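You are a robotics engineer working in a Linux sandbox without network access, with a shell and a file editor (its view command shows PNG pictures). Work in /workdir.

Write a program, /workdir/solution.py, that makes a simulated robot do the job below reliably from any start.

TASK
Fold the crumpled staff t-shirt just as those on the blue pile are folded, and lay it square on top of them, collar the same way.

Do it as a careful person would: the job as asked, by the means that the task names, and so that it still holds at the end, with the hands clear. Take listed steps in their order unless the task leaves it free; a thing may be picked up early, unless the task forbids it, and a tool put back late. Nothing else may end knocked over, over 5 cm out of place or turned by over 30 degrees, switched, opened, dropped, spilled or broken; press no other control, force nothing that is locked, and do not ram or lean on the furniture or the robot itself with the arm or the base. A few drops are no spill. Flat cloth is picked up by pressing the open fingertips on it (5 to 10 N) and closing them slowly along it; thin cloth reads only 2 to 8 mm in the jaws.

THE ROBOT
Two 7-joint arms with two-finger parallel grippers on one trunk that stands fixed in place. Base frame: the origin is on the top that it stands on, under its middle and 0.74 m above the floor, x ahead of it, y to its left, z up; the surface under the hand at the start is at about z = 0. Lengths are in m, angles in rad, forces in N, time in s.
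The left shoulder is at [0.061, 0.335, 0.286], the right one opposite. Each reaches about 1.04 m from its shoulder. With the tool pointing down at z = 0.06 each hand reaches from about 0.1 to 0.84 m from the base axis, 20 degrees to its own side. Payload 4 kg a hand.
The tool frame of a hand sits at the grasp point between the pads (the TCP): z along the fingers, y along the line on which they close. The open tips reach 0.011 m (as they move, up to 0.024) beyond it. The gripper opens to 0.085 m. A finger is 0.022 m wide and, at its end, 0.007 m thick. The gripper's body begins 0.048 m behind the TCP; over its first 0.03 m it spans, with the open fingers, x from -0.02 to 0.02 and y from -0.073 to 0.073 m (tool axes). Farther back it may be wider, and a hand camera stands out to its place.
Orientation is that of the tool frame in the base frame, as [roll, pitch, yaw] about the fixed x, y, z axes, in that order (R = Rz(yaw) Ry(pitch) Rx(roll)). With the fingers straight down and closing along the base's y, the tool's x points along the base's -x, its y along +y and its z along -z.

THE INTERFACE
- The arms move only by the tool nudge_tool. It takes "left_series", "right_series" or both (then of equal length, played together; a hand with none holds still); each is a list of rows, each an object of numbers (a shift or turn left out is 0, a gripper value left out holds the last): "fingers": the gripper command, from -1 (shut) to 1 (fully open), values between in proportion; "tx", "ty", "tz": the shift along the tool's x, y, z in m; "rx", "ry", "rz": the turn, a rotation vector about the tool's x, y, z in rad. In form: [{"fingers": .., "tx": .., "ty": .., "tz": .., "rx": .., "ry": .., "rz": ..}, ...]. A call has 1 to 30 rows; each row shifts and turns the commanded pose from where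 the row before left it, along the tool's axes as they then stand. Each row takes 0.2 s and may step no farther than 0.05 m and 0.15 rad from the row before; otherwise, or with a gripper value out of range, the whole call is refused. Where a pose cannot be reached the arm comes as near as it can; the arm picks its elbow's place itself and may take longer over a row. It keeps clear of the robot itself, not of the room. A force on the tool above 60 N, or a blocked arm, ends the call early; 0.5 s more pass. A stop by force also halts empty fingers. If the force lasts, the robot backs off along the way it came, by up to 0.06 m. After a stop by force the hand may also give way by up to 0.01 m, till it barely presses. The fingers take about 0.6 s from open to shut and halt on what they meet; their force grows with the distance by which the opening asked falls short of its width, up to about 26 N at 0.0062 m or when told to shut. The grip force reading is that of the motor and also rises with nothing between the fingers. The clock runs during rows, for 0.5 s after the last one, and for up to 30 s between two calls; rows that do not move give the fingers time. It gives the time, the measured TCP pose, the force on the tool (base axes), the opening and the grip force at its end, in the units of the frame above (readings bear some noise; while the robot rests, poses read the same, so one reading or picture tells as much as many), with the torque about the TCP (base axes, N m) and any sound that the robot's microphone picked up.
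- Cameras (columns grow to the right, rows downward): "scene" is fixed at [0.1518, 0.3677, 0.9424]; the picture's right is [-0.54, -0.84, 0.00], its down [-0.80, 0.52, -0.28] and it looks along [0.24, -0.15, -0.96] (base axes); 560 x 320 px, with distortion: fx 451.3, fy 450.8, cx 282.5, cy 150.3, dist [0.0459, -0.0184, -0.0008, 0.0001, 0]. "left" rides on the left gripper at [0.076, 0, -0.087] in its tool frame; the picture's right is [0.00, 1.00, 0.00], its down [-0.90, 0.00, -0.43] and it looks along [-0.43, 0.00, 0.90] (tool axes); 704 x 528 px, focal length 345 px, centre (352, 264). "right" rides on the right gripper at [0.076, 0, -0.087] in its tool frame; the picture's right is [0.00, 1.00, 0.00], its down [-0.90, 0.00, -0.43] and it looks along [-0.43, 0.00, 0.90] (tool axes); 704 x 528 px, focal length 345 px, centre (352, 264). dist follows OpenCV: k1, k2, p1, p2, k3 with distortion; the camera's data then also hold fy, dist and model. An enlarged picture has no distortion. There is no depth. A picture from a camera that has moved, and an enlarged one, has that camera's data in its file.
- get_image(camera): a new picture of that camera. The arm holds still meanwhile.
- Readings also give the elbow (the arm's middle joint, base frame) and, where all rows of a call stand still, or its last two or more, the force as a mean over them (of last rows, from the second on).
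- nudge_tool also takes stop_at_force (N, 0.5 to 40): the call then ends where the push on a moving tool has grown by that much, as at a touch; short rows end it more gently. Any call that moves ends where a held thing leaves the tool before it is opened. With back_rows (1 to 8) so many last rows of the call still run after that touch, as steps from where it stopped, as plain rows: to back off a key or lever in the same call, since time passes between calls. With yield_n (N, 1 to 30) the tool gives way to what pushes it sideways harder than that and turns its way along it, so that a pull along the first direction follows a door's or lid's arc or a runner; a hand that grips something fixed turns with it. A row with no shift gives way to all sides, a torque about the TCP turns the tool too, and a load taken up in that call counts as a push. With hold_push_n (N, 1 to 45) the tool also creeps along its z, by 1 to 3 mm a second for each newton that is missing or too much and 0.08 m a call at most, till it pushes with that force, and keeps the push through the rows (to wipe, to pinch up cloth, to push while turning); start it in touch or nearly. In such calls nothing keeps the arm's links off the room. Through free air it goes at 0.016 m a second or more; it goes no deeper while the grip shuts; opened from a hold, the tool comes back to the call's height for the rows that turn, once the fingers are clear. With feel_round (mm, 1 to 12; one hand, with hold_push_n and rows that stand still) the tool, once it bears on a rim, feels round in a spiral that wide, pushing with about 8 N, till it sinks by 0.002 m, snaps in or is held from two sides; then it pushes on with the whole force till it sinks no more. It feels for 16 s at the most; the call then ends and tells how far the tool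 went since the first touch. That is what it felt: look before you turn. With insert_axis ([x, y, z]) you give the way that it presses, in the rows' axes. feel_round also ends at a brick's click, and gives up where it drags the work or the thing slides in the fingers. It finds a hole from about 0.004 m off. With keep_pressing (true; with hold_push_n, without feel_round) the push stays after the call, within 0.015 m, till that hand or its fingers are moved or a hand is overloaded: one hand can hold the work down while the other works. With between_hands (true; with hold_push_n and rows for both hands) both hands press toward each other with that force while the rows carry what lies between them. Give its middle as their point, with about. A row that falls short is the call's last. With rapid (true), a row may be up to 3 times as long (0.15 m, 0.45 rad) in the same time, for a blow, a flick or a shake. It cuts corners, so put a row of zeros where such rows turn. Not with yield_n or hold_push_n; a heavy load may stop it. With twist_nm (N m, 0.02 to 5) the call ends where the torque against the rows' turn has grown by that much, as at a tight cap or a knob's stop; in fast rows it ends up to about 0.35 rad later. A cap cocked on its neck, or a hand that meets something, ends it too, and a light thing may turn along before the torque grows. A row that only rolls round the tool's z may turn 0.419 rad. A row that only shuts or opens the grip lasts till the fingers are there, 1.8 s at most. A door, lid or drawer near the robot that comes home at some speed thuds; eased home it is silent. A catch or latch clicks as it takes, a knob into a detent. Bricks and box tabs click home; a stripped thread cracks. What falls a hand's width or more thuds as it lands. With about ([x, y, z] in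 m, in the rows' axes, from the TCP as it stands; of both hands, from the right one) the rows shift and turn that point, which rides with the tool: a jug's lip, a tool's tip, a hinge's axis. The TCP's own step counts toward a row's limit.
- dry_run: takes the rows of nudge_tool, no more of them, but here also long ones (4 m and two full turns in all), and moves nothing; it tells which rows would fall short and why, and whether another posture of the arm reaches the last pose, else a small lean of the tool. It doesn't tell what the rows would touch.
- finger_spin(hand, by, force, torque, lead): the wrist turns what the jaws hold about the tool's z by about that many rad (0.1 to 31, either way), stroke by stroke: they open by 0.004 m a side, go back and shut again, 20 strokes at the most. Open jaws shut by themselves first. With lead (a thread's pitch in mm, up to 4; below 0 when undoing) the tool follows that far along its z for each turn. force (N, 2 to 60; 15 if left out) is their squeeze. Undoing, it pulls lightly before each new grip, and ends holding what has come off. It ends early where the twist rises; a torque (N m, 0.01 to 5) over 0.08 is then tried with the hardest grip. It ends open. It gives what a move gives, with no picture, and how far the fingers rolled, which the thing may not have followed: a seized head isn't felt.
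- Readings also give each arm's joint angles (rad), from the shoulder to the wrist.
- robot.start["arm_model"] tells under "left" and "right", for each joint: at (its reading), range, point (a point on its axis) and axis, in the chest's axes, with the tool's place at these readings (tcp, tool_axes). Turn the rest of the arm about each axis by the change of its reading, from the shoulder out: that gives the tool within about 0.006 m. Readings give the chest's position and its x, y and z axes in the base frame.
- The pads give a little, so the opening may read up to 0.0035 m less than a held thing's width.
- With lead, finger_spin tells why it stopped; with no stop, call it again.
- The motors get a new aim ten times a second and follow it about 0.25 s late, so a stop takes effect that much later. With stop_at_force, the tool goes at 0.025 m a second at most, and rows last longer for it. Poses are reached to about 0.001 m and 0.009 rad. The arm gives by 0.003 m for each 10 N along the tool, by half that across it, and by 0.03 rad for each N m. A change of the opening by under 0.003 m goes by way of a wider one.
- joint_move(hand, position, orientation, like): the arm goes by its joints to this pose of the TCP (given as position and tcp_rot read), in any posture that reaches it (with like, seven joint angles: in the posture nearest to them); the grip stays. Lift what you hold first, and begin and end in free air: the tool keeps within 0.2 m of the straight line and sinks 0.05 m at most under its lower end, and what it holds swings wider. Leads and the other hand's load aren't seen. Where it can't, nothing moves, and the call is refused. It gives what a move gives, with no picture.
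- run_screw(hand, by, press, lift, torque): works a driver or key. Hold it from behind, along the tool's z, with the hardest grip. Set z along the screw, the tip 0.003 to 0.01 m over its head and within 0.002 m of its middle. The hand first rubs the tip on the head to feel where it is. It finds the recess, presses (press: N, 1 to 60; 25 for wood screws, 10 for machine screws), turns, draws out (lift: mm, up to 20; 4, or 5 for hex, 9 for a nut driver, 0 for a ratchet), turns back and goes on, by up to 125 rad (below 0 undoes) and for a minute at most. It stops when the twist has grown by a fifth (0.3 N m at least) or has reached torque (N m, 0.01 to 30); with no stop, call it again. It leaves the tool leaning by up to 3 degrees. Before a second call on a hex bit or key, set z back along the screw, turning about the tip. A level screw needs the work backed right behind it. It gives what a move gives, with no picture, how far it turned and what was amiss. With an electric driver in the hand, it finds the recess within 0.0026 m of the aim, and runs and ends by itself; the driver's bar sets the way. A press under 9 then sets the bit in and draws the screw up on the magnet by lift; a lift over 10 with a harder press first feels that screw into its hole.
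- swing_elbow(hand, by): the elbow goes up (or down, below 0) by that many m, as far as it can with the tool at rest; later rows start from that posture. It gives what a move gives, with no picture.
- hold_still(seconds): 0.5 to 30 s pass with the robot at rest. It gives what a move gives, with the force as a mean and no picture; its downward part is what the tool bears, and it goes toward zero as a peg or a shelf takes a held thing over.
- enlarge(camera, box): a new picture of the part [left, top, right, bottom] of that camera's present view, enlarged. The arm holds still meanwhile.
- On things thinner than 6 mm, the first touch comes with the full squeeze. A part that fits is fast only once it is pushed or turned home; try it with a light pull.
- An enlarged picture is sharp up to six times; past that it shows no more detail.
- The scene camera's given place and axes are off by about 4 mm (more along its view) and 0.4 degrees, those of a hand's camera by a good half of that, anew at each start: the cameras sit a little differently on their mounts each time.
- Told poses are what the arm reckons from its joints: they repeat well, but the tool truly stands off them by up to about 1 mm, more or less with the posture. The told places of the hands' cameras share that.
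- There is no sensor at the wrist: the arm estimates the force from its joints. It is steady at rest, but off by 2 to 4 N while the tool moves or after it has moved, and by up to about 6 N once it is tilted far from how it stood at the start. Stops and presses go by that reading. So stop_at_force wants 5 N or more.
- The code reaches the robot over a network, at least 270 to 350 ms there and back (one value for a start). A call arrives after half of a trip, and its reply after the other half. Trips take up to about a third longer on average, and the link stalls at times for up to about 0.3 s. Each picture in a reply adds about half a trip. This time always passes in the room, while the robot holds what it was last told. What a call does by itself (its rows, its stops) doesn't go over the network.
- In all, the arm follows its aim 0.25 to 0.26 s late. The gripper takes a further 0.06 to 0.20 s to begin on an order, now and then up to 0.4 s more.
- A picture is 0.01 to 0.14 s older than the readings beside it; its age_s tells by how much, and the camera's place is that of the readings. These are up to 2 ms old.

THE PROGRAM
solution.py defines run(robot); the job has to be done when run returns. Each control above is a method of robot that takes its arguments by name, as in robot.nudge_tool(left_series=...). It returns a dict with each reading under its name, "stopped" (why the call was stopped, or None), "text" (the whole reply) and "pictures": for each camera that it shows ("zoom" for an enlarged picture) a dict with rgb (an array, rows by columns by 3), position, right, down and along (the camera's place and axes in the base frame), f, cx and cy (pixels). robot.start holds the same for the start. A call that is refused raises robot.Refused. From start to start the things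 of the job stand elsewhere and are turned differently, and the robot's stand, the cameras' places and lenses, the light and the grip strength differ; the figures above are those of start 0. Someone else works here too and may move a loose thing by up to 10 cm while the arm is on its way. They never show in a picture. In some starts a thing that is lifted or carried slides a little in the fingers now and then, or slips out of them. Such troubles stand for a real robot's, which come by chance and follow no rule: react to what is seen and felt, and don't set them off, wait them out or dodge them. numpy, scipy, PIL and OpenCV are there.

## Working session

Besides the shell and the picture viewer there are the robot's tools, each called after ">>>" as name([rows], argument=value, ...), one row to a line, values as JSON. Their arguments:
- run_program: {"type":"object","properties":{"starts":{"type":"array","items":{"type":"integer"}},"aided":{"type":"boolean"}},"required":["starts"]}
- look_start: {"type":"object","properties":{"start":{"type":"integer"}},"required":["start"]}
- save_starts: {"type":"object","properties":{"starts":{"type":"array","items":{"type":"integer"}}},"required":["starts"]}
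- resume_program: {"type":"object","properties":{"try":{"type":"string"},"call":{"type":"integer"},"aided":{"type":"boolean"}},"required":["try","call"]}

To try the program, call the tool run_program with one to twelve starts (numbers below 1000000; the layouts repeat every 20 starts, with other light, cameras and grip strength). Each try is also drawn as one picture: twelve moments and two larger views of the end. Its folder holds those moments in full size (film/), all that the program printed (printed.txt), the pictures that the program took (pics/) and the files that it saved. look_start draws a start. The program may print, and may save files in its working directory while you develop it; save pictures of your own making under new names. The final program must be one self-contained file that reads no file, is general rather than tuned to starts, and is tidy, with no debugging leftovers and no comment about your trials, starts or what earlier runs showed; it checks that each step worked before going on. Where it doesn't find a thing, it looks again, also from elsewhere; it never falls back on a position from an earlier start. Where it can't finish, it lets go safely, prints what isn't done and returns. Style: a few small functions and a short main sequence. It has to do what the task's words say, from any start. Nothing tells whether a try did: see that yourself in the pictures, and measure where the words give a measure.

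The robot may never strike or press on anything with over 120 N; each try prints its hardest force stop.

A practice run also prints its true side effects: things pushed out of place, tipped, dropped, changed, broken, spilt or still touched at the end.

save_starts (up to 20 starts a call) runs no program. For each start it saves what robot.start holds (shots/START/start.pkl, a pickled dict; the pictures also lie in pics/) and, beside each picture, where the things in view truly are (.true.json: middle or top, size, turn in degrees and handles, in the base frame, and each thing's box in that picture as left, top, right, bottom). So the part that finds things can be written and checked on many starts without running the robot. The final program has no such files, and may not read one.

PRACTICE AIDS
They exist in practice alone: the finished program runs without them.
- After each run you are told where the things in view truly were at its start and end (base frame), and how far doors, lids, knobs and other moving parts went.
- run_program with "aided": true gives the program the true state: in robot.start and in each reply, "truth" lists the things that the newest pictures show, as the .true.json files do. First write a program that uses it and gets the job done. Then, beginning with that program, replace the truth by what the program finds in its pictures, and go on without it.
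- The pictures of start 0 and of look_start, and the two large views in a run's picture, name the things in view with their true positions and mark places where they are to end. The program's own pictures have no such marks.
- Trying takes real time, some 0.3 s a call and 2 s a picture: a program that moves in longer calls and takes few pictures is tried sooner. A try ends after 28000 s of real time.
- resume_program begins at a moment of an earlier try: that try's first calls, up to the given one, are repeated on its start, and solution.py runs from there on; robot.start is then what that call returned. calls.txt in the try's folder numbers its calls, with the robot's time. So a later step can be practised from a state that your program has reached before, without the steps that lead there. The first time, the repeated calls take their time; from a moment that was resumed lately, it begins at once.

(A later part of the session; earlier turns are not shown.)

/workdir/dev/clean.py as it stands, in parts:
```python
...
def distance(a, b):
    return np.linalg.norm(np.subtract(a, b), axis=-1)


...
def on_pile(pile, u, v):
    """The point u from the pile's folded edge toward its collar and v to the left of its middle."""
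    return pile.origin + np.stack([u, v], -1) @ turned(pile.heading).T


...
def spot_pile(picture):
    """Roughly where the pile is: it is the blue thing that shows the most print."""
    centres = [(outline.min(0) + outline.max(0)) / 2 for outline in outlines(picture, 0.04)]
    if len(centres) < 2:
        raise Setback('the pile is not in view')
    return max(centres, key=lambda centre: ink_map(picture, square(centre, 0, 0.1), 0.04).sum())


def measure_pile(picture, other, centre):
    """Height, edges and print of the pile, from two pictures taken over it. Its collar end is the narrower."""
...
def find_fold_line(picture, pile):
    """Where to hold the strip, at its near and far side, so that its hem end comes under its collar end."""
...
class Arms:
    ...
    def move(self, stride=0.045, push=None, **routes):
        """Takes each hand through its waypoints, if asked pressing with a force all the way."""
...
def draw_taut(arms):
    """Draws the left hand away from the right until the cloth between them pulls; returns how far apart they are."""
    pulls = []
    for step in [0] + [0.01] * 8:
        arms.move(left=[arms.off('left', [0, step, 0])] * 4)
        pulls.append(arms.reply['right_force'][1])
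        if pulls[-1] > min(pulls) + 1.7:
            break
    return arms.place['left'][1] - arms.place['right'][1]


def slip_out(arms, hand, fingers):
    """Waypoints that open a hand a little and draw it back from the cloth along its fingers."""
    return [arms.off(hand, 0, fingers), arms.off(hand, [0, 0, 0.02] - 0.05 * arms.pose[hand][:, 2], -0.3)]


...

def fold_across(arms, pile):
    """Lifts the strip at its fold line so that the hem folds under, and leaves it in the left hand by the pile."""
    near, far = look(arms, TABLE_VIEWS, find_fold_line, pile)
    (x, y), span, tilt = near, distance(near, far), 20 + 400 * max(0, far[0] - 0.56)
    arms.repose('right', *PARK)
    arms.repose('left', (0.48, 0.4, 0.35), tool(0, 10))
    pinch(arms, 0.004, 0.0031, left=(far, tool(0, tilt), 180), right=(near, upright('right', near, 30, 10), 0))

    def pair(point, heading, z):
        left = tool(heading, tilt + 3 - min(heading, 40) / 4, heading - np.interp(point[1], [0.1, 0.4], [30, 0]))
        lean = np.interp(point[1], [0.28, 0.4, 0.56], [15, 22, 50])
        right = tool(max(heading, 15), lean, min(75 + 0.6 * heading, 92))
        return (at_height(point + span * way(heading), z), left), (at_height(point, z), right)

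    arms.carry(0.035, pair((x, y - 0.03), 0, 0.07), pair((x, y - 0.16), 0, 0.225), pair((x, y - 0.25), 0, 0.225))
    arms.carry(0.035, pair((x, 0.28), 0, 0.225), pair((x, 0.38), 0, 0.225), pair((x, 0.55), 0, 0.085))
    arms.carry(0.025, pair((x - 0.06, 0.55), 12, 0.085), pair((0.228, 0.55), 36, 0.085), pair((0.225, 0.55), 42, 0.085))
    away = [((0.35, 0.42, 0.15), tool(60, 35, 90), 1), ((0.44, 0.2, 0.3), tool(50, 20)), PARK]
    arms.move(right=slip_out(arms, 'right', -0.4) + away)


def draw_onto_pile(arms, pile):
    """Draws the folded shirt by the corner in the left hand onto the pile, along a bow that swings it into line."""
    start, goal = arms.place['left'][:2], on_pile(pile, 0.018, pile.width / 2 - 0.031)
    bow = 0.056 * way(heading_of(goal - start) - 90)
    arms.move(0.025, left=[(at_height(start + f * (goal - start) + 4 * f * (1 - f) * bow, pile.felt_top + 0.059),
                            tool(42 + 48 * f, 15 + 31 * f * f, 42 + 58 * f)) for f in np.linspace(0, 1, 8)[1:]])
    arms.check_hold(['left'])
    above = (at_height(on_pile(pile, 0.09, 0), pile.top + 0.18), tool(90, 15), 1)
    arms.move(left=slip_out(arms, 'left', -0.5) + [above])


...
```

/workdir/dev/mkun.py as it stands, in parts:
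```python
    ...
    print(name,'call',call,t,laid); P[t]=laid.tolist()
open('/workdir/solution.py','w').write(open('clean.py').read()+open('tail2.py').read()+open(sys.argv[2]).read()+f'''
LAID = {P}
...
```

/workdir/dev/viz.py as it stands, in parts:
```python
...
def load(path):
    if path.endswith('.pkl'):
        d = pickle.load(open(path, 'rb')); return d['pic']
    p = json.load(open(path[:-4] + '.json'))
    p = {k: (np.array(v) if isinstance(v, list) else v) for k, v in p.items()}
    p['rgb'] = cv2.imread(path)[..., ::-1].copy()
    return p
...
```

```bash
cd /workdir; ls runs/*/log.txt | wc -l; python3 - <<'E'
import glob,re
for f in sorted(glob.glob('runs/0[34]*/log.txt')):
    L=[l for l in open(f) if 'draw_taut' in l]
    if not L: continue
    print(f.split('/')[1], L[0][:0], end=' ')
    out=[]
    for l in L:
        m=re.findall(r'\| (\w) \[([^\]]*)\] F \[([^\]]*)\] o ([\d.]+)',l)
        out.append(';'.join(f"{h}{float(p.split(',')[1]):.3f}/{float(F.split(',')[1]):.1f}/{float(o)*1000:.1f}" for h,p,F,o in m))
    print(' '.join(out))
E
```

```text
221
036_start105  l0.580/-1.3/4.6 l0.591/-1.4/4.6 l0.601/-2.8/4.6 l0.611/-3.9/4.6 l0.621/-2.8/4.6 l0.630/-2.3/4.6 l0.640/-3.7/4.6
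036_start106  l0.583/-1.6/2.7 l0.593/-1.0/2.7 l0.603/-1.6/2.7 l0.613/-1.6/2.7 l0.623/-2.2/2.7 l0.634/-4.2/2.7 l0.643/-3.1/2.7 l0.653/-4.3/2.7
036_start107  l0.580/-2.6/5.9 l0.590/-2.1/5.9 l0.599/-2.5/5.9 l0.609/-0.9/5.9 l0.620/-4.1/5.9 l0.630/-2.3/5.9 l0.640/-4.3/5.9
036_start108  l0.579/-0.5/4.3 l0.589/-2.5/4.3 l0.599/-2.2/4.3 l0.609/-3.6/4.3 l0.619/-2.9/4.3 l0.629/-2.3/4.3
036_start109  l0.581/-2.5/4.8 l0.591/-2.0/4.8 l0.601/-1.0/4.8 l0.611/-1.2/4.8 l0.621/-1.3/4.8 l0.631/-2.8/4.8 l0.641/-2.6/4.8 l0.651/-2.2/4.8 l0.661/-2.8/4.8
036_start110  l0.580/-0.2/4.3 l0.591/-0.2/4.3 l0.601/-0.2/4.3 l0.611/-1.8/4.3 l0.621/-0.8/4.3 l0.631/-2.7/4.3 l0.641/-3.2/4.3 l0.650/-4.9/4.3 l0.659/-5.9/4.3
036_start111  l0.581/-0.6/3.6 l0.592/-0.7/3.6 l0.602/-1.9/3.6 l0.611/-0.8/3.6 l0.622/-2.1/3.6 l0.632/-1.6/3.6 l0.642/-1.2/3.6 l0.651/-2.1/3.6
036_start112  l0.581/-0.5/4.3 l0.591/-1.1/4.3 l0.601/0.8/4.3 l0.611/0.4/4.3 l0.621/-0.7/4.3 l0.631/-0.7/4.3 l0.641/-0.1/4.3 l0.650/0.6/4.3 l0.660/-2.8/4.3
036_start113  l0.582/0.1/4.4 l0.592/0.0/4.4 l0.603/0.3/4.4 l0.612/-0.1/4.4 l0.622/-1.4/4.4 l0.633/-2.3/4.4 l0.641/-3.1/4.4
036_start114  l0.581/-1.0/4.3 l0.591/-2.5/4.3 l0.601/-0.2/4.3 l0.611/-1.0/4.3 l0.621/-2.3/4.3
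036_start115  l0.578/-1.6/4.9 l0.589/-1.8/4.9 l0.598/-1.2/4.9 l0.608/-0.8/4.9 l0.618/-0.1/4.9 l0.628/-1.1/4.9 l0.637/-2.2/4.9 l0.647/-2.0/4.9 l0.657/-3.7/4.9
039_start117  l0.578/-0.8/3.6 l0.588/-0.3/3.6 l0.598/-0.4/3.6 l0.608/-0.7/3.6 l0.618/-1.2/3.6 l0.628/-1.2/3.6 l0.638/-1.1/3.6
039_start118  l0.581/-0.3/4.0 l0.591/-0.5/4.0 l0.601/-0.5/4.0 l0.611/-1.4/4.0 l0.621/-0.7/4.0 l0.631/-2.0/4.0 l0.641/-2.0/4.0 l0.651/-3.8/4.0
039_start119  l0.580/-0.2/2.7 l0.590/-0.1/2.7 l0.600/0.0/2.7 l0.610/-1.5/2.7 l0.620/-0.3/2.7 l0.630/-0.7/2.7 l0.640/-0.5/2.7 l0.649/-0.9/2.7 l0.659/-2.7/2.7
039_start121  l0.578/-2.1/3.5 l0.588/-2.8/3.5 l0.598/-2.2/3.5 l0.607/-2.2/3.5 l0.618/-2.4/3.5 l0.627/-3.8/3.5 l0.638/-3.3/3.5 l0.648/-4.9/3.5
039_start122  l0.582/-2.4/3.7 l0.591/-1.8/3.7 l0.602/-1.0/3.7 l0.612/0.3/3.7 l0.621/-0.4/3.7 l0.632/-2.3/3.7 l0.642/-0.7/3.7 l0.651/-1.1/3.7 l0.661/-1.7/3.7
039_start123  l0.581/1.4/4.3 l0.591/-0.5/4.3 l0.601/-1.6/4.3 l0.612/-1.0/4.3 l0.621/-3.3/4.3 l0.631/-4.2/4.3 l0.640/-4.3/4.3
039_start124  l0.578/0.4/3.1 l0.588/-0.3/3.1 l0.598/-0.1/3.1 l0.608/-0.4/3.1 l0.618/-0.8/3.1 l0.629/-1.7/3.1 l0.638/-2.0/3.1 l0.648/-1.2/3.1
039_start125  l0.577/-1.5/4.8 l0.588/-2.2/4.8 l0.597/-1.6/4.8 l0.607/-2.1/4.8 l0.618/-1.8/4.8 l0.627/-2.6/4.8 l0.637/-3.4/4.8
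039_start126  l0.580/-1.4/4.8 l0.591/-1.7/4.8 l0.601/-1.4/4.8 l0.610/-0.6/4.8 l0.620/-1.1/4.8 l0.630/-1.5/4.8 l0.640/-1.6/4.8 l0.650/-3.8/4.8 l0.659/-4.9/4.8
039_start127  l0.581/0.3/3.5 l0.591/-0.8/3.5 l0.601/0.2/3.5 l0.611/-0.3/3.5 l0.621/-0.5/3.5
039_start128  l0.580/-1.2/4.6 l0.590/-1.3/4.6 l0.600/-0.5/4.6 l0.610/-2.1/4.6 l0.620/-0.5/4.6 l0.629/-2.1/4.6 l0.639/-1.1/4.6 l0.649/-0.7/4.6 l0.659/-1.5/4.6
039_start129  l0.582/-1.5/5.9 l0.591/-2.5/5.9 l0.601/-3.4/5.9 l0.611/-2.3/5.9 l0.622/-2.6/5.9 l0.631/-3.8/5.9 l0.641/-3.9/5.9
042_start130  l0.582/-0.8/4.6 l0.591/0.0/4.6 l0.601/-1.7/4.6 l0.611/-0.7/4.6 l0.621/-2.4/4.6 l0.631/-2.2/4.6 l0.641/-2.8/4.6 l0.651/-3.4/4.6
042_start131  l0.579/0.5/4.9 l0.589/-1.9/4.9 l0.599/-0.7/4.9 l0.609/-1.8/4.9 l0.619/-3.1/4.9 l0.628/-3.6/4.9
042_start132  l0.580/0.4/4.8 l0.590/-0.4/4.8 l0.599/-0.6/4.8 l0.609/-0.6/4.8 l0.620/-0.4/4.8 l0.629/0.1/4.8 l0.639/-1.4/4.8 l0.649/0.3/4.8 l0.659/-1.0/4.8
042_start133  l0.578/0.2/6.5 l0.588/-0.3/6.5 l0.599/-0.9/6.5 l0.608/1.3/6.5 l0.619/0.9/6.5 l0.628/-0.5/6.5 l0.638/-1.7/6.5 l0.647/-2.9/6.5
042_start134  l0.581/0.5/4.3 l0.591/-0.5/4.3 l0.601/0.0/4.3 l0.610/0.0/4.3 l0.621/-0.2/4.3 l0.631/0.0/4.3 l0.640/-1.6/4.3 l0.650/-1.9/4.3 l0.660/-2.8/4.3
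042_start135  l0.581/-2.0/5.7 l0.591/-2.1/5.7 l0.601/-2.1/5.7 l0.610/-2.2/5.7 l0.621/-2.5/5.7 l0.631/-2.5/5.7 l0.641/-3.1/5.7 l0.650/-2.9/5.7
042_start136  l0.582/-0.9/3.7 l0.591/-1.8/3.7 l0.602/-1.3/3.7 l0.612/-1.1/3.7 l0.622/-1.3/3.7 l0.632/-2.1/3.7 l0.642/-3.1/3.7 l0.651/-1.7/3.7 l0.661/-2.7/3.7
042_start137  l0.581/0.1/2.5 l0.592/-0.4/2.5 l0.602/-0.7/2.5 l0.612/1.6/2.5 l0.621/0.1/2.5 l0.632/-2.7/2.5 l0.642/-2.6/2.5
042_start138  l0.582/0.0/4.0 l0.591/-1.3/4.0 l0.601/-1.8/4.0 l0.611/-3.7/4.0 l0.621/-4.1/4.0 l0.631/-0.6/4.0 l0.641/-1.7/4.0 l0.651/-2.5/4.0 l0.661/-3.4/4.0
042_start139  l0.581/-1.1/3.3 l0.591/0.3/3.3 l0.601/0.8/3.3 l0.611/-1.9/3.3 l0.621/-3.1/3.3 l0.631/-2.8/3.3
042_start141  l0.581/-2.9/3.6 l0.592/-2.0/3.6 l0.601/-0.4/3.6 l0.611/-2.5/3.6 l0.621/-2.4/3.6 l0.632/-3.5/3.6 l0.642/-3.9/3.6
042_start142  l0.582/-1.9/4.4 l0.592/-1.3/4.4 l0.602/-3.0/4.4 l0.611/-1.5/4.4 l0.622/-1.0/4.4 l0.632/-3.6/4.4 l0.642/-2.1/4.4 l0.652/-1.6/4.4 l0.661/-3.1/4.4
```

```bash
cd /workdir/dev; timeout 500 python3 t23.py 2>&1 | cut -c1-90 | tail -45
```

```text
117 0.799 w [264 264 265 267 264] bow 5 edge 0.9392 
118 0.802 w [253 260 270 273 267] bow 6 edge 0.9306 
119 0.796 w [269 269 269 268 265] bow 7 edge 0.9376 
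121 0.816 w [257 267 279 279 273] bow 0 edge 0.9393 
122 0.791 w [269 272 279 267 258] bow 2 edge 0.9400 
123 0.818 w [273 269 261 247 274] bow 3 edge 0.9348 
124 0.805 w [254 251 259 259 248] bow 5 edge 0.9362 
125 0.815 w [280 268 267 266 259] bow 3 edge 0.9353 
126 0.791 w [278 287 285 269 274] bow 4 edge 0.9340 
127 0.806 w [252 254 256 266 286] bow 9 edge 0.9338 
128 0.812 w [250 257 259 256 249] bow 3 edge 0.9387 
129 0.782 w [260 265 284 282 275] bow 5 edge 0.9360 
130 0.81 w [276 273 270 261 278] bow 2 edge 0.9376 
131 0.807 w [268 269 272 268 260] bow 2 edge 0.9392 
132 0.807 w [264 267 274 259 257] bow 1 edge 0.9401 
134 0.786 w [254 266 268 267 253] bow 4 edge 0.9365 
135 0.8 w [267 261 267 267 261] bow 5 edge 0.9387 
136 0.799 w [265 265 275 277 269] bow 4 edge 0.9348 
137 0.818 w [263 268 277 271 271] bow 5 edge 0.9364 
138 0.801 w [275 269 252 260 263] bow 6 edge 0.9363 
139 0.797 w [255 266 276 272 255] bow 3 edge 0.9373 
141 0.812 w [250 262 266 265 248] bow 1 edge 0.9365 
142 0.796 w [268 271 279 280 286] bow 3 edge 0.9358 
143 0.813 w [268 270 271 270 270] bow 1 edge 0.9399 [1.8, 1.5, 1.5, 3.0, 6.4, 3.9, 1.7, 1.
144 0.795 w [264 267 271 255 241] bow 4 edge 0.9346 [1.8, 1.4, 1.9, 6.4, 3.9, 1.7, 1.6, 1.
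145 0.794 w [276 272 277 274 265] bow 2 edge 0.9404 [2.7, 1.4, 1.5, 1.6, 6.5, 4.6, 1.7, 1.
146 0.793 w [257 269 288 282 272] bow -3 edge 0.9355 [1.9, 1.5, 1.4, 1.5, 1.4, 2.4, 2.3, 2
147 0.811 w [270 269 271 269 268] bow 7 edge 0.9387 [1.8, 1.5, 1.4, 1.6, 6.9, 4.0, 1.6, 1.
148 0.815 w [276 274 260 253 255] bow 7 edge 0.9422 [2.5, 1.4, 1.4, 2.4, 6.4, 4.6, 1.6, 1.
149 0.8 w [265 264 263 259 257] bow 5 edge 0.9381 [2.6, 1.4, 1.4, 1.8, 6.7, 4.0, 2.3, 1.6,
150 0.799 w [261 262 262 257 268] bow 5 edge 0.9402 [2.6, 1.4, 1.8, 6.6, 5.1, 1.6, 1.7, 1.
151 0.823 w [271 250 243 241 235] bow 23 edge 0.9337 [2.1, 1.4, 1.5, 1.9, 6.5, 3.9, 2.0, 1
152 0.801 w [266 262 266 269 265] bow 6 edge 0.9383 [2.0, 1.4, 1.5, 1.7, 6.4, 4.0, 1.7, 1.
153 0.803 w [274 274 279 280 279] bow 3 edge 0.9400 [1.9, 1.5, 1.4, 1.9, 6.6, 3.9, 1.6, 1.
154 0.816 w [266 265 270 268 262] bow -0 edge 0.9407 [1.9, 1.4, 1.3, 1.8, 6.4, 3.8, 1.6, 1
[ 1.    0.11 -0.24 -0.47 -0.46 -0.16  0.22  0.11 -0.3 ]
[0.80368571 0.26501572 0.26624232 0.26942325 0.26638364 0.26371245
 0.00411413 0.93734201 1.2       ] [0.00978562 0.00827274 0.00686613 0.00941164 0.00937448
 0.0041124  0.00249767 0.66761837]
[3] [-0.492  0.804] 0.0086
[3, 7] [-0.507  0.602  0.804] 0.0085
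[2, 3, 4, 7] [-0.018 -0.332 -0.208  0.57   0.804] 0.0084
[3, 6, 7] [-0.581 -0.264  0.486  0.804] 0.0085
```

```bash
cd /workdir/dev; python3 - <<'E'
s=open('clean.py').read()
def rep(a,b):
    global s
    assert s.count(a)==1,(a,s.count(a)); s=s.replace(a,b)
rep("""        if pulls[-1] > min(pulls) + 1.7:
""","""        if len(pulls) > 5 and pulls[-1] > min(pulls) + 1.7:
""")
rep('''    """Lifts the strip at its fold line so that the hem folds under, and leaves it in the left hand by the pile."""
''','''    """Lifts the strip so that its hem end folds under and leaves it in the left hand; returns how wide it was held."""
''')
rep("""    arms.move(right=slip_out(arms, 'right', -0.4) + away)
""","""    arms.move(right=slip_out(arms, 'right', -0.4) + away)
    return span
""")
rep("def draw_onto_pile(arms, pile):","def draw_onto_pile(arms, pile, span):")
rep("on_pile(pile, 0.018, pile.width / 2 - 0.031)","on_pile(pile, 0.018, min(span / 2, pile.width / 2 - 0.031))")
rep("""    fold_across(arms, pile)
    draw_onto_pile(arms, pile)
""","""    span = fold_across(arms, pile)
    draw_onto_pile(arms, pile, span)
""")
open('clean.py','w').write(s)
E
diff old/clean_047.py clean.py; awk 'length>120' clean.py; cat clean.py tail2.py > ../solution.py; python3 mock.py 92 2>&1 | tail -5; cp clean.py ../solution.py; cp clean.py old/clean_048.py; cmp clean.py ../solution.py && echo ok; python3 - <<'E'
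import pickle,glob
from clean import *
for s in (143,149,151):
    d=f'/workdir/runs/047_start{s}'
    g=lambda t:pickle.load(open(glob.glob(f'{d}/p_{t}_*.pkl')[0],'rb'))['pic']
    pile=measure_pile(g('vsc'),g('vsb'),spot_pile(g('vs')))
    n,f=find_fold_line(g('v3'),pile); print(s,pile.width,pile.width/2-.031,distance(n,f)/2)
E
```

```text
550c550
<         if pulls[-1] > min(pulls) + 1.7:
---
>         if len(pulls) > 5 and pulls[-1] > min(pulls) + 1.7:
680c680
<     """Lifts the strip at its fold line so that the hem folds under, and leaves it in the left hand by the pile."""
---
>     """Lifts the strip so that its hem end folds under and leaves it in the left hand; returns how wide it was held."""
697a698
>     return span
700c701
< def draw_onto_pile(arms, pile):
---
> def draw_onto_pile(arms, pile, span):
702c703
<     start, goal = arms.place['left'][:2], on_pile(pile, 0.018, pile.width / 2 - 0.031)
---
>     start, goal = arms.place['left'][:2], on_pile(pile, 0.018, min(span / 2, pile.width / 2 - 0.031))
712,713c713,714
<     fold_across(arms, pile)
<     draw_onto_pile(arms, pile)
---
>     span = fold_across(arms, pile)
>     draw_onto_pile(arms, pile, span)
=== start 92
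   WARN call 85 {'left cam wally': 0.009}
Not done: the shirt does not lie neatly folded on the pile (its edges are out of line).
sim time 195
ok
143 0.28654104471206665 0.11227052235603333 0.11048915890366427
149 0.28675681352615356 0.11237840676307678 0.106442197556305
151 0.2838269770145416 0.11091348850727081 0.0964746526747036
```

>>> run_program(starts=[155,156,157,158,159,161,162,163,164,165,166,167])

```text
start 155: the program ran to its end; ended at 268 s after 110 calls; force stops 0; side effects: none; picture: runs/048_start155/film.png
truly, at the start (base frame, m): crumpled staff t-shirt middle [0.279, 0.435, 0.021], its own corners (two of the hem, then the upper outer ends) [[0.199, 0.556, 0.002], [0.154, 0.43, 0.001], [0.196, 0.571, 0.025], [0.366, 0.42, 0.027]], the middle of its top edge [0.504, 0.475, 0.002], 27% lying open
truly, at the end (base frame, m): crumpled staff t-shirt middle [0.195, 0.8, 0.052], its own corners (two of the hem, then the upper outer ends) [[0.322, 0.89, 0.049], [0.336, 0.749, 0.057], [0.258, 0.865, 0.059], [0.257, 0.772, 0.054]], the middle of its top edge [0.374, 0.792, 0.041], 28% lying open; folded staff t-shirt middle [0.195, 0.802, 0.029], turned -89.0 degrees; folded staff t-shirt middle [0.201, 0.794, 0.009], turned -91.0 degrees

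start 156: the program ran to its end; ended at 239 s after 98 calls; force stops 0; side effects: none; picture: runs/048_start156/film.png
truly, at the start (base frame, m): crumpled staff t-shirt middle [0.26, 0.445, 0.022], its own corners (two of the hem, then the upper outer ends) [[0.151, 0.54, 0.002], [0.142, 0.407, 0.001], [0.144, 0.554, 0.025], [0.348, 0.453, 0.027]], the middle of its top edge [0.467, 0.543, 0.002], 27% lying open; folded staff t-shirt middle [0.195, 0.802, 0.029], turned -89.0 degrees; folded staff t-shirt middle [0.201, 0.794, 0.009], turned -91.0 degrees
truly, at the end (base frame, m): crumpled staff t-shirt middle [0.179, 0.805, 0.052], its own corners (two of the hem, then the upper outer ends) [[0.301, 0.845, 0.052], [0.327, 0.751, 0.052], [0.238, 0.874, 0.068], [0.227, 0.76, 0.048]], the middle of its top edge [0.362, 0.799, 0.041], 28% lying open; folded staff t-shirt middle [0.195, 0.802, 0.029], turned -89.0 degrees; folded staff t-shirt middle [0.201, 0.794, 0.009], turned -91.0 degrees

start 157: the program ran to its end; ended at 276 s after 111 calls; force stops 0; side effects: none; picture: runs/048_start157/film.png
truly, at the start (base frame, m): crumpled staff t-shirt middle [0.262, 0.469, 0.021], its own corners (two of the hem, then the upper outer ends) [[0.158, 0.569, 0.002], [0.142, 0.437, 0.001], [0.151, 0.584, 0.025], [0.35, 0.473, 0.027]], the middle of its top edge [0.473, 0.557, 0.002], 27% lying open; folded staff t-shirt middle [0.195, 0.802, 0.029], turned -89.0 degrees; folded staff t-shirt middle [0.201, 0.794, 0.009], turned -91.0 degrees
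truly, at the end (base frame, m): crumpled staff t-shirt middle [0.178, 0.813, 0.052], its own corners (two of the hem, then the upper outer ends) [[0.297, 0.886, 0.053], [0.312, 0.705, 0.043], [0.232, 0.883, 0.067], [0.245, 0.78, 0.044]], the middle of its top edge [0.36, 0.798, 0.041], 28% lying open; folded staff t-shirt middle [0.193, 0.804, 0.029], turned -88.0 degrees; folded staff t-shirt middle [0.201, 0.795, 0.009], turned -91.0 degrees

start 158: the program ran to its end; ended at 244 s after 91 calls; force stops 0; side effects: none; picture: runs/048_start158/film.png
truly, at the start (base frame, m): crumpled staff t-shirt middle [0.286, 0.455, 0.021], its own corners (two of the hem, then the upper outer ends) [[0.181, 0.554, 0.002], [0.166, 0.422, 0.001], [0.175, 0.569, 0.025], [0.374, 0.459, 0.027]], the middle of its top edge [0.497, 0.544, 0.002], 27% lying open
truly, at the end (base frame, m): crumpled staff t-shirt middle [0.179, 0.802, 0.053], its own corners (two of the hem, then the upper outer ends) [[0.29, 0.862, 0.046], [0.304, 0.741, 0.043], [0.242, 0.856, 0.061], [0.222, 0.756, 0.047]], the middle of its top edge [0.374, 0.803, 0.041], 29% lying open; folded staff t-shirt middle [0.195, 0.802, 0.029], turned -89.0 degrees; folded staff t-shirt middle [0.201, 0.794, 0.009], turned -91.0 degrees

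start 159: the program ran to its end; ended at 239 s after 95 calls; force stops 0; side effects: none; picture: runs/048_start159/film.png
truly, at the start (base frame, m): crumpled staff t-shirt middle [0.258, 0.475, 0.021], its own corners (two of the hem, then the upper outer ends) [[0.158, 0.579, 0.002], [0.136, 0.448, 0.001], [0.152, 0.594, 0.025], [0.346, 0.475, 0.027]], the middle of its top edge [0.473, 0.553, 0.002], 26% lying open
truly, at the end (base frame, m): crumpled staff t-shirt middle [0.179, 0.793, 0.051], its own corners (two of the hem, then the upper outer ends) [[0.306, 0.848, 0.049], [0.307, 0.727, 0.047], [0.24, 0.859, 0.053], [0.224, 0.748, 0.048]], the middle of its top edge [0.36, 0.785, 0.041], 29% lying open; folded staff t-shirt middle [0.193, 0.803, 0.029], turned -88.0 degrees; folded staff t-shirt middle [0.201, 0.795, 0.009], turned -91.0 degrees

start 161: the program ran to its end; ended at 262 s after 109 calls; force stops 0; side effects: none; picture: runs/048_start161/film.png
truly, at the start (base frame, m): crumpled staff t-shirt middle [0.264, 0.473, 0.021], its own corners (two of the hem, then the upper outer ends) [[0.158, 0.571, 0.002], [0.144, 0.439, 0.001], [0.151, 0.586, 0.025], [0.352, 0.479, 0.027]], the middle of its top edge [0.474, 0.565, 0.002], 27% lying open; folded staff t-shirt middle [0.195, 0.802, 0.029], turned -89.0 degrees; folded staff t-shirt middle [0.201, 0.794, 0.009], turned -91.0 degrees
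truly, at the end (base frame, m): crumpled staff t-shirt middle [0.187, 0.796, 0.052], its own corners (two of the hem, then the upper outer ends) [[0.314, 0.855, 0.047], [0.324, 0.746, 0.048], [0.253, 0.866, 0.056], [0.244, 0.759, 0.048]], the middle of its top edge [0.37, 0.789, 0.041], 29% lying open; folded staff t-shirt middle [0.195, 0.802, 0.029], turned -89.0 degrees; folded staff t-shirt middle [0.201, 0.794, 0.009], turned -91.0 degrees

start 162: the program ran to its end; ended at 281 s after 110 calls; force stops 0; side effects: none; picture: runs/048_start162/film.png
truly, at the start (base frame, m): crumpled staff t-shirt middle [0.243, 0.455, 0.021], its own corners (two of the hem, then the upper outer ends) [[0.15, 0.565, 0.002], [0.12, 0.436, 0.001], [0.145, 0.581, 0.025], [0.331, 0.449, 0.027]], the middle of its top edge [0.462, 0.52, 0.002], 27% lying open
truly, at the end (base frame, m): crumpled staff t-shirt middle [0.185, 0.806, 0.052], its own corners (two of the hem, then the upper outer ends) [[0.303, 0.874, 0.048], [0.316, 0.723, 0.048], [0.259, 0.874, 0.065], [0.252, 0.754, 0.049]], the middle of its top edge [0.365, 0.81, 0.041], 28% lying open; folded staff t-shirt middle [0.195, 0.802, 0.029], turned -89.0 degrees; folded staff t-shirt middle [0.201, 0.794, 0.009], turned -91.0 degrees

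start 163: the program ran to its end; ended at 265 s after 110 calls; force stops 0; side effects: none; picture: runs/048_start163/film.png
truly, at the start (base frame, m): crumpled staff t-shirt middle [0.255, 0.477, 0.021], its own corners (two of the hem, then the upper outer ends) [[0.152, 0.579, 0.002], [0.134, 0.447, 0.001], [0.146, 0.594, 0.025], [0.343, 0.48, 0.027]], the middle of its top edge [0.467, 0.563, 0.002], 26% lying open
truly, at the end (base frame, m): crumpled staff t-shirt middle [0.186, 0.822, 0.051], its own corners (two of the hem, then the upper outer ends) [[0.308, 0.866, 0.049], [0.317, 0.796, 0.049], [0.247, 0.892, 0.053], [0.232, 0.773, 0.049]], the middle of its top edge [0.375, 0.827, 0.041], 27% lying open; folded staff t-shirt middle [0.195, 0.802, 0.029], turned -89.0 degrees; folded staff t-shirt middle [0.201, 0.794, 0.009], turned -91.0 degrees

start 164: the program ran to its end; ended at 263 s after 102 calls; force stops 0; side effects: none; picture: runs/048_start164/film.png
truly, at the start (base frame, m): crumpled staff t-shirt middle [0.251, 0.463, 0.021], its own corners (two of the hem, then the upper outer ends) [[0.157, 0.573, 0.002], [0.128, 0.443, 0.001], [0.152, 0.588, 0.025], [0.339, 0.459, 0.027]], the middle of its top edge [0.469, 0.531, 0.002], 27% lying open
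truly, at the end (base frame, m): crumpled staff t-shirt middle [0.182, 0.804, 0.051], its own corners (two of the hem, then the upper outer ends) [[0.301, 0.861, 0.047], [0.313, 0.777, 0.053], [0.241, 0.86, 0.053], [0.26, 0.761, 0.049]], the middle of its top edge [0.361, 0.795, 0.041], 29% lying open; folded staff t-shirt middle [0.194, 0.802, 0.029], turned -89.0 degrees; folded staff t-shirt middle [0.201, 0.794, 0.009], turned -91.0 degrees

start 165: the program ran to its end; ended at 235 s after 90 calls; force stops 0; side effects: none; picture: runs/048_start165/film.png
truly, at the start (base frame, m): crumpled staff t-shirt middle [0.285, 0.465, 0.021], its own corners (two of the hem, then the upper outer ends) [[0.192, 0.576, 0.002], [0.162, 0.446, 0.001], [0.187, 0.591, 0.025], [0.373, 0.459, 0.027]], the middle of its top edge [0.504, 0.529, 0.002], 27% lying open
truly, at the end (base frame, m): crumpled staff t-shirt middle [0.172, 0.792, 0.052], its own corners (two of the hem, then the upper outer ends) [[0.286, 0.846, 0.048], [0.285, 0.726, 0.052], [0.241, 0.861, 0.053], [0.238, 0.748, 0.047]], the middle of its top edge [0.355, 0.771, 0.041], 28% lying open; folded staff t-shirt middle [0.193, 0.804, 0.029], turned -88.0 degrees; folded staff t-shirt middle [0.201, 0.795, 0.009], turned -91.0 degrees

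start 166: the program ran to its end; ended at 279 s after 114 calls; force stops 0; side effects: none; picture: runs/048_start166/film.png
truly, at the start (base frame, m): crumpled staff t-shirt middle [0.237, 0.468, 0.021], its own corners (two of the hem, then the upper outer ends) [[0.136, 0.572, 0.002], [0.115, 0.44, 0.001], [0.13, 0.587, 0.025], [0.325, 0.469, 0.027]], the middle of its top edge [0.451, 0.549, 0.002], 27% lying open
truly, at the end (base frame, m): crumpled staff t-shirt middle [0.19, 0.792, 0.052], its own corners (two of the hem, then the upper outer ends) [[0.323, 0.86, 0.047], [0.316, 0.706, 0.047], [0.253, 0.848, 0.057], [0.252, 0.744, 0.053]], the middle of its top edge [0.369, 0.793, 0.041], 28% lying open; folded staff t-shirt middle [0.193, 0.803, 0.029], turned -88.0 degrees; folded staff t-shirt middle [0.201, 0.795, 0.009], turned -91.0 degrees

start 167: the program ran to its end; ended at 242 s after 96 calls; force stops 0; side effects: none; picture: runs/048_start167/film.png
truly, at the start (base frame, m): crumpled staff t-shirt middle [0.231, 0.472, 0.021], its own corners (two of the hem, then the upper outer ends) [[0.129, 0.575, 0.002], [0.11, 0.443, 0.001], [0.123, 0.589, 0.025], [0.319, 0.473, 0.027]], the middle of its top edge [0.444, 0.554, 0.002], 27% lying open
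truly, at the end (base frame, m): crumpled staff t-shirt middle [0.184, 0.805, 0.052], its own corners (two of the hem, then the upper outer ends) [[0.315, 0.866, 0.051], [0.326, 0.743, 0.043], [0.252, 0.883, 0.056], [0.223, 0.764, 0.049]], the middle of its top edge [0.369, 0.808, 0.041], 28% lying open; folded staff t-shirt middle [0.195, 0.802, 0.029], turned -89.0 degrees; folded staff t-shirt middle [0.201, 0.794, 0.009], turned -91.0 degrees
```

```bash
cd /workdir/dev; for d in ../runs/048_start*; do echo "$(basename $d): $(cat $d/printed.txt | head -3)"; done; cat both.sh; python3 ev.py 048; sh both.sh 048 155,156,157,158,159,161 162,163,164,165,166,167; cp o.png o_both.png; cat t22.py
```

```text
048_start155: 
048_start156: 
048_start157: 
048_start158: 
048_start159: 
048_start161: 
048_start162: 
048_start163: 
048_start164: 
048_start165: 
048_start166: 
048_start167: 
python3 t4.py $1 'v3,v4,v4*' $2 0.0016 1; cp o.png o1.png;  python3 t4.py $1 'v3,v4,v4*' $3 0.0016 1; python3 -c "
import cv2,numpy as np; I=[cv2.imread('o1.png'),cv2.imread('o.png')]; H=max(len(i) for i in I); cv2.imwrite('o.png',np.hstack([cv2.copyMakeBorder(i,0,H-len(i),0,0,0) for i in I]))"
== 155 tppththtthpthpppppp 
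    [  27.  -142.7   -0.4   23.7    2.9]
    [  17.  -142.6    2.    21.7    0.5]
    [  17.  -141.9    1.6   21.4    0.5]
    [  17.  -141.7    1.8   21.7    0.4]
    [  17.  -143.9    2.3   21.2    0.3]
    [  16.  -145.4    3.1   21.1    0.3]
== 156 tppththtthpthppp 
    [  10.  -137.1   -5.3   10.5    6.8]
    [   5.8 -136.4   -4.3   10.8    3.9]
    [   4.9 -136.1   -3.8   10.6    1.7]
== 157 tppththtthpthpppp 
    [  18.  -133.2   -2.2   15.2    4.3]
    [  14.  -133.    -0.3   14.5    2.5]
    [  13.  -132.4    1.9   14.5    0.8]
    [   7.1 -132.6    1.3   14.8    0.6]
== 158 tppththtthpthp 
    [   5.7 -139.5   -0.8   13.8    1.6]
== 159 tppththtthpthppp 
    [   2.  -151.1   19.8   21.2    1. ]
    [   1.8 -150.7   18.8   20.2    0.5]
    [   2.2 -151.4   16.4   17.6    0.2]
== 161 tppththtthpthpppppp 
    [  23.  -147.2    3.6   14.7    3.3]
    [  17.  -144.4    5.4   14.     1.5]
    [  14.  -144.     5.9   13.     0.7]
    [  14.  -145.8    6.    13.     0.6]
    [  14.  -145.2    6.    13.     0.6]
    [  13.  -145.7    5.8   12.5    0.5]
== 162 tppththtthpthpppppp 
    [  19.  -134.5   -5.1   18.9    2. ]
    [  16.  -133.3   -4.2   18.9    0.4]
    [  13.  -134.1   -4.2   16.     0.2]
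    [ 1.100e+01 -1.347e+02 -4.100e+00  1.500e+01  1.000e-01]
    [ 1.100e+01 -1.337e+02 -4.100e+00  1.390e+01  1.000e-01]
    [ 1.100e+01 -1.335e+02 -3.800e+00  1.460e+01  1.000e-01]
== 163 tppththtthpthpppppp 
    [  24.  -132.4   -8.9   30.1    1. ]
    [ 1.700e+01 -1.326e+02 -9.000e+00  2.420e+01  1.000e-01]
    [ 1.300e+01 -1.324e+02 -9.200e+00  1.960e+01  1.000e-01]
    [ 1.20e+01 -1.32e+02 -9.10e+00  1.94e+01  1.00e-01]
    [ 1.100e+01 -1.331e+02 -9.200e+00  1.880e+01  1.000e-01]
    [  11.  -132.6   -9.1   18.6    0. ]
== 164 tppththtthpthpppp 
    [  13.  -143.8   -2.6   12.1    8.6]
    [  10.  -143.6    1.    12.7    4.4]
    [   4.3 -142.9    1.9   12.4    2.8]
    [   4.5 -142.5    3.5   12.3    1.2]
== 165 tppththtthpthpp 
    [  13.  -143.2    2.9   17.8    1.9]
    [   1.7 -144.1   10.8   17.2    1.5]
== 166 tppththtthpthpppppp 
    [  16.  -146.4   14.6   19.6    2. ]
    [  11.  -143.7   16.2   20.3    0.7]
    [  11.  -145.4   18.2   20.2    0.4]
    [ 1.100e+01 -1.452e+02  1.790e+01  2.030e+01  1.000e-01]
    [ 1.300e+01 -1.464e+02  1.570e+01  1.790e+01  1.000e-01]
    [ 1.100e+01 -1.447e+02  1.660e+01  1.930e+01  1.000e-01]
== 167 tppththtthpthppp 
    [  15.  -137.1   -0.9   19.8    5.8]
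    [  13.  -133.1   -1.4   19.8    2.3]
    [   5.7 -133.7   -0.7   16.2    1.3]
import sys,glob,pickle,numpy as np,cv2
from clean import *
ims=[]
for s in sys.argv[2].split(','):
    d=f'/workdir/runs/{sys.argv[1]}_start{s}'; g=lambda t:pickle.load(open(f'{d}/p_{t}_left.pkl','rb'))['pic']
    pile=find_pile_again(g('vp'),measure_pile(g('vsc'),g('vsb'),spot_pile(g('vs'))))
    last=sorted(glob.glob(d+'/p_v4*_left.pkl'),key=lambda n:n.split('/p_')[1].split('_')[0])[-1]; p=pickle.load(open(last,'rb'))['pic']
    r=0.0007; us=np.arange(0.41,-0.04,-r); vs=np.arange(0.19,-0.19,-r)
    im=sample(p,p['rgb'],grid(pile.origin,pile.heading,us,vs),pile.top+0.016)[...,::-1]
    b=im[...,0][im[...,0]>im[...,2]*1.5]; im=np.clip(im*200/np.median(b),0,255).astype(np.uint8).copy()
    px=lambda u,v:(int((0.19-v)/r),int((0.41-u)/r))
    cv2.rectangle(im,px(pile.length,pile.width/2),px(0,-pile.width/2),(0,255,255),1)
    for m in(.025,-.025): cv2.rectangle(im,px(pile.length+m,pile.width/2+m),px(-m,-pile.width/2-m),(0,0,255),1)
    cv2.putText(im,s,(10,20),0,.7,(255,0,255),2); ims.append(im)
while len(ims)%3: ims.append(ims[0]*0)
cv2.imwrite('o.png',np.vstack([np.hstack(ims[i:i+3]) for i in range(0,len(ims),3)]))
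```

```bash
cd /workdir/dev; python3 t22.py 048 155,156,157,158,159,161; cp o.png oa.png; python3 t22.py 048 162,163,164,165,166,167; cp o.png ob.png
```

```text
(no output)
```

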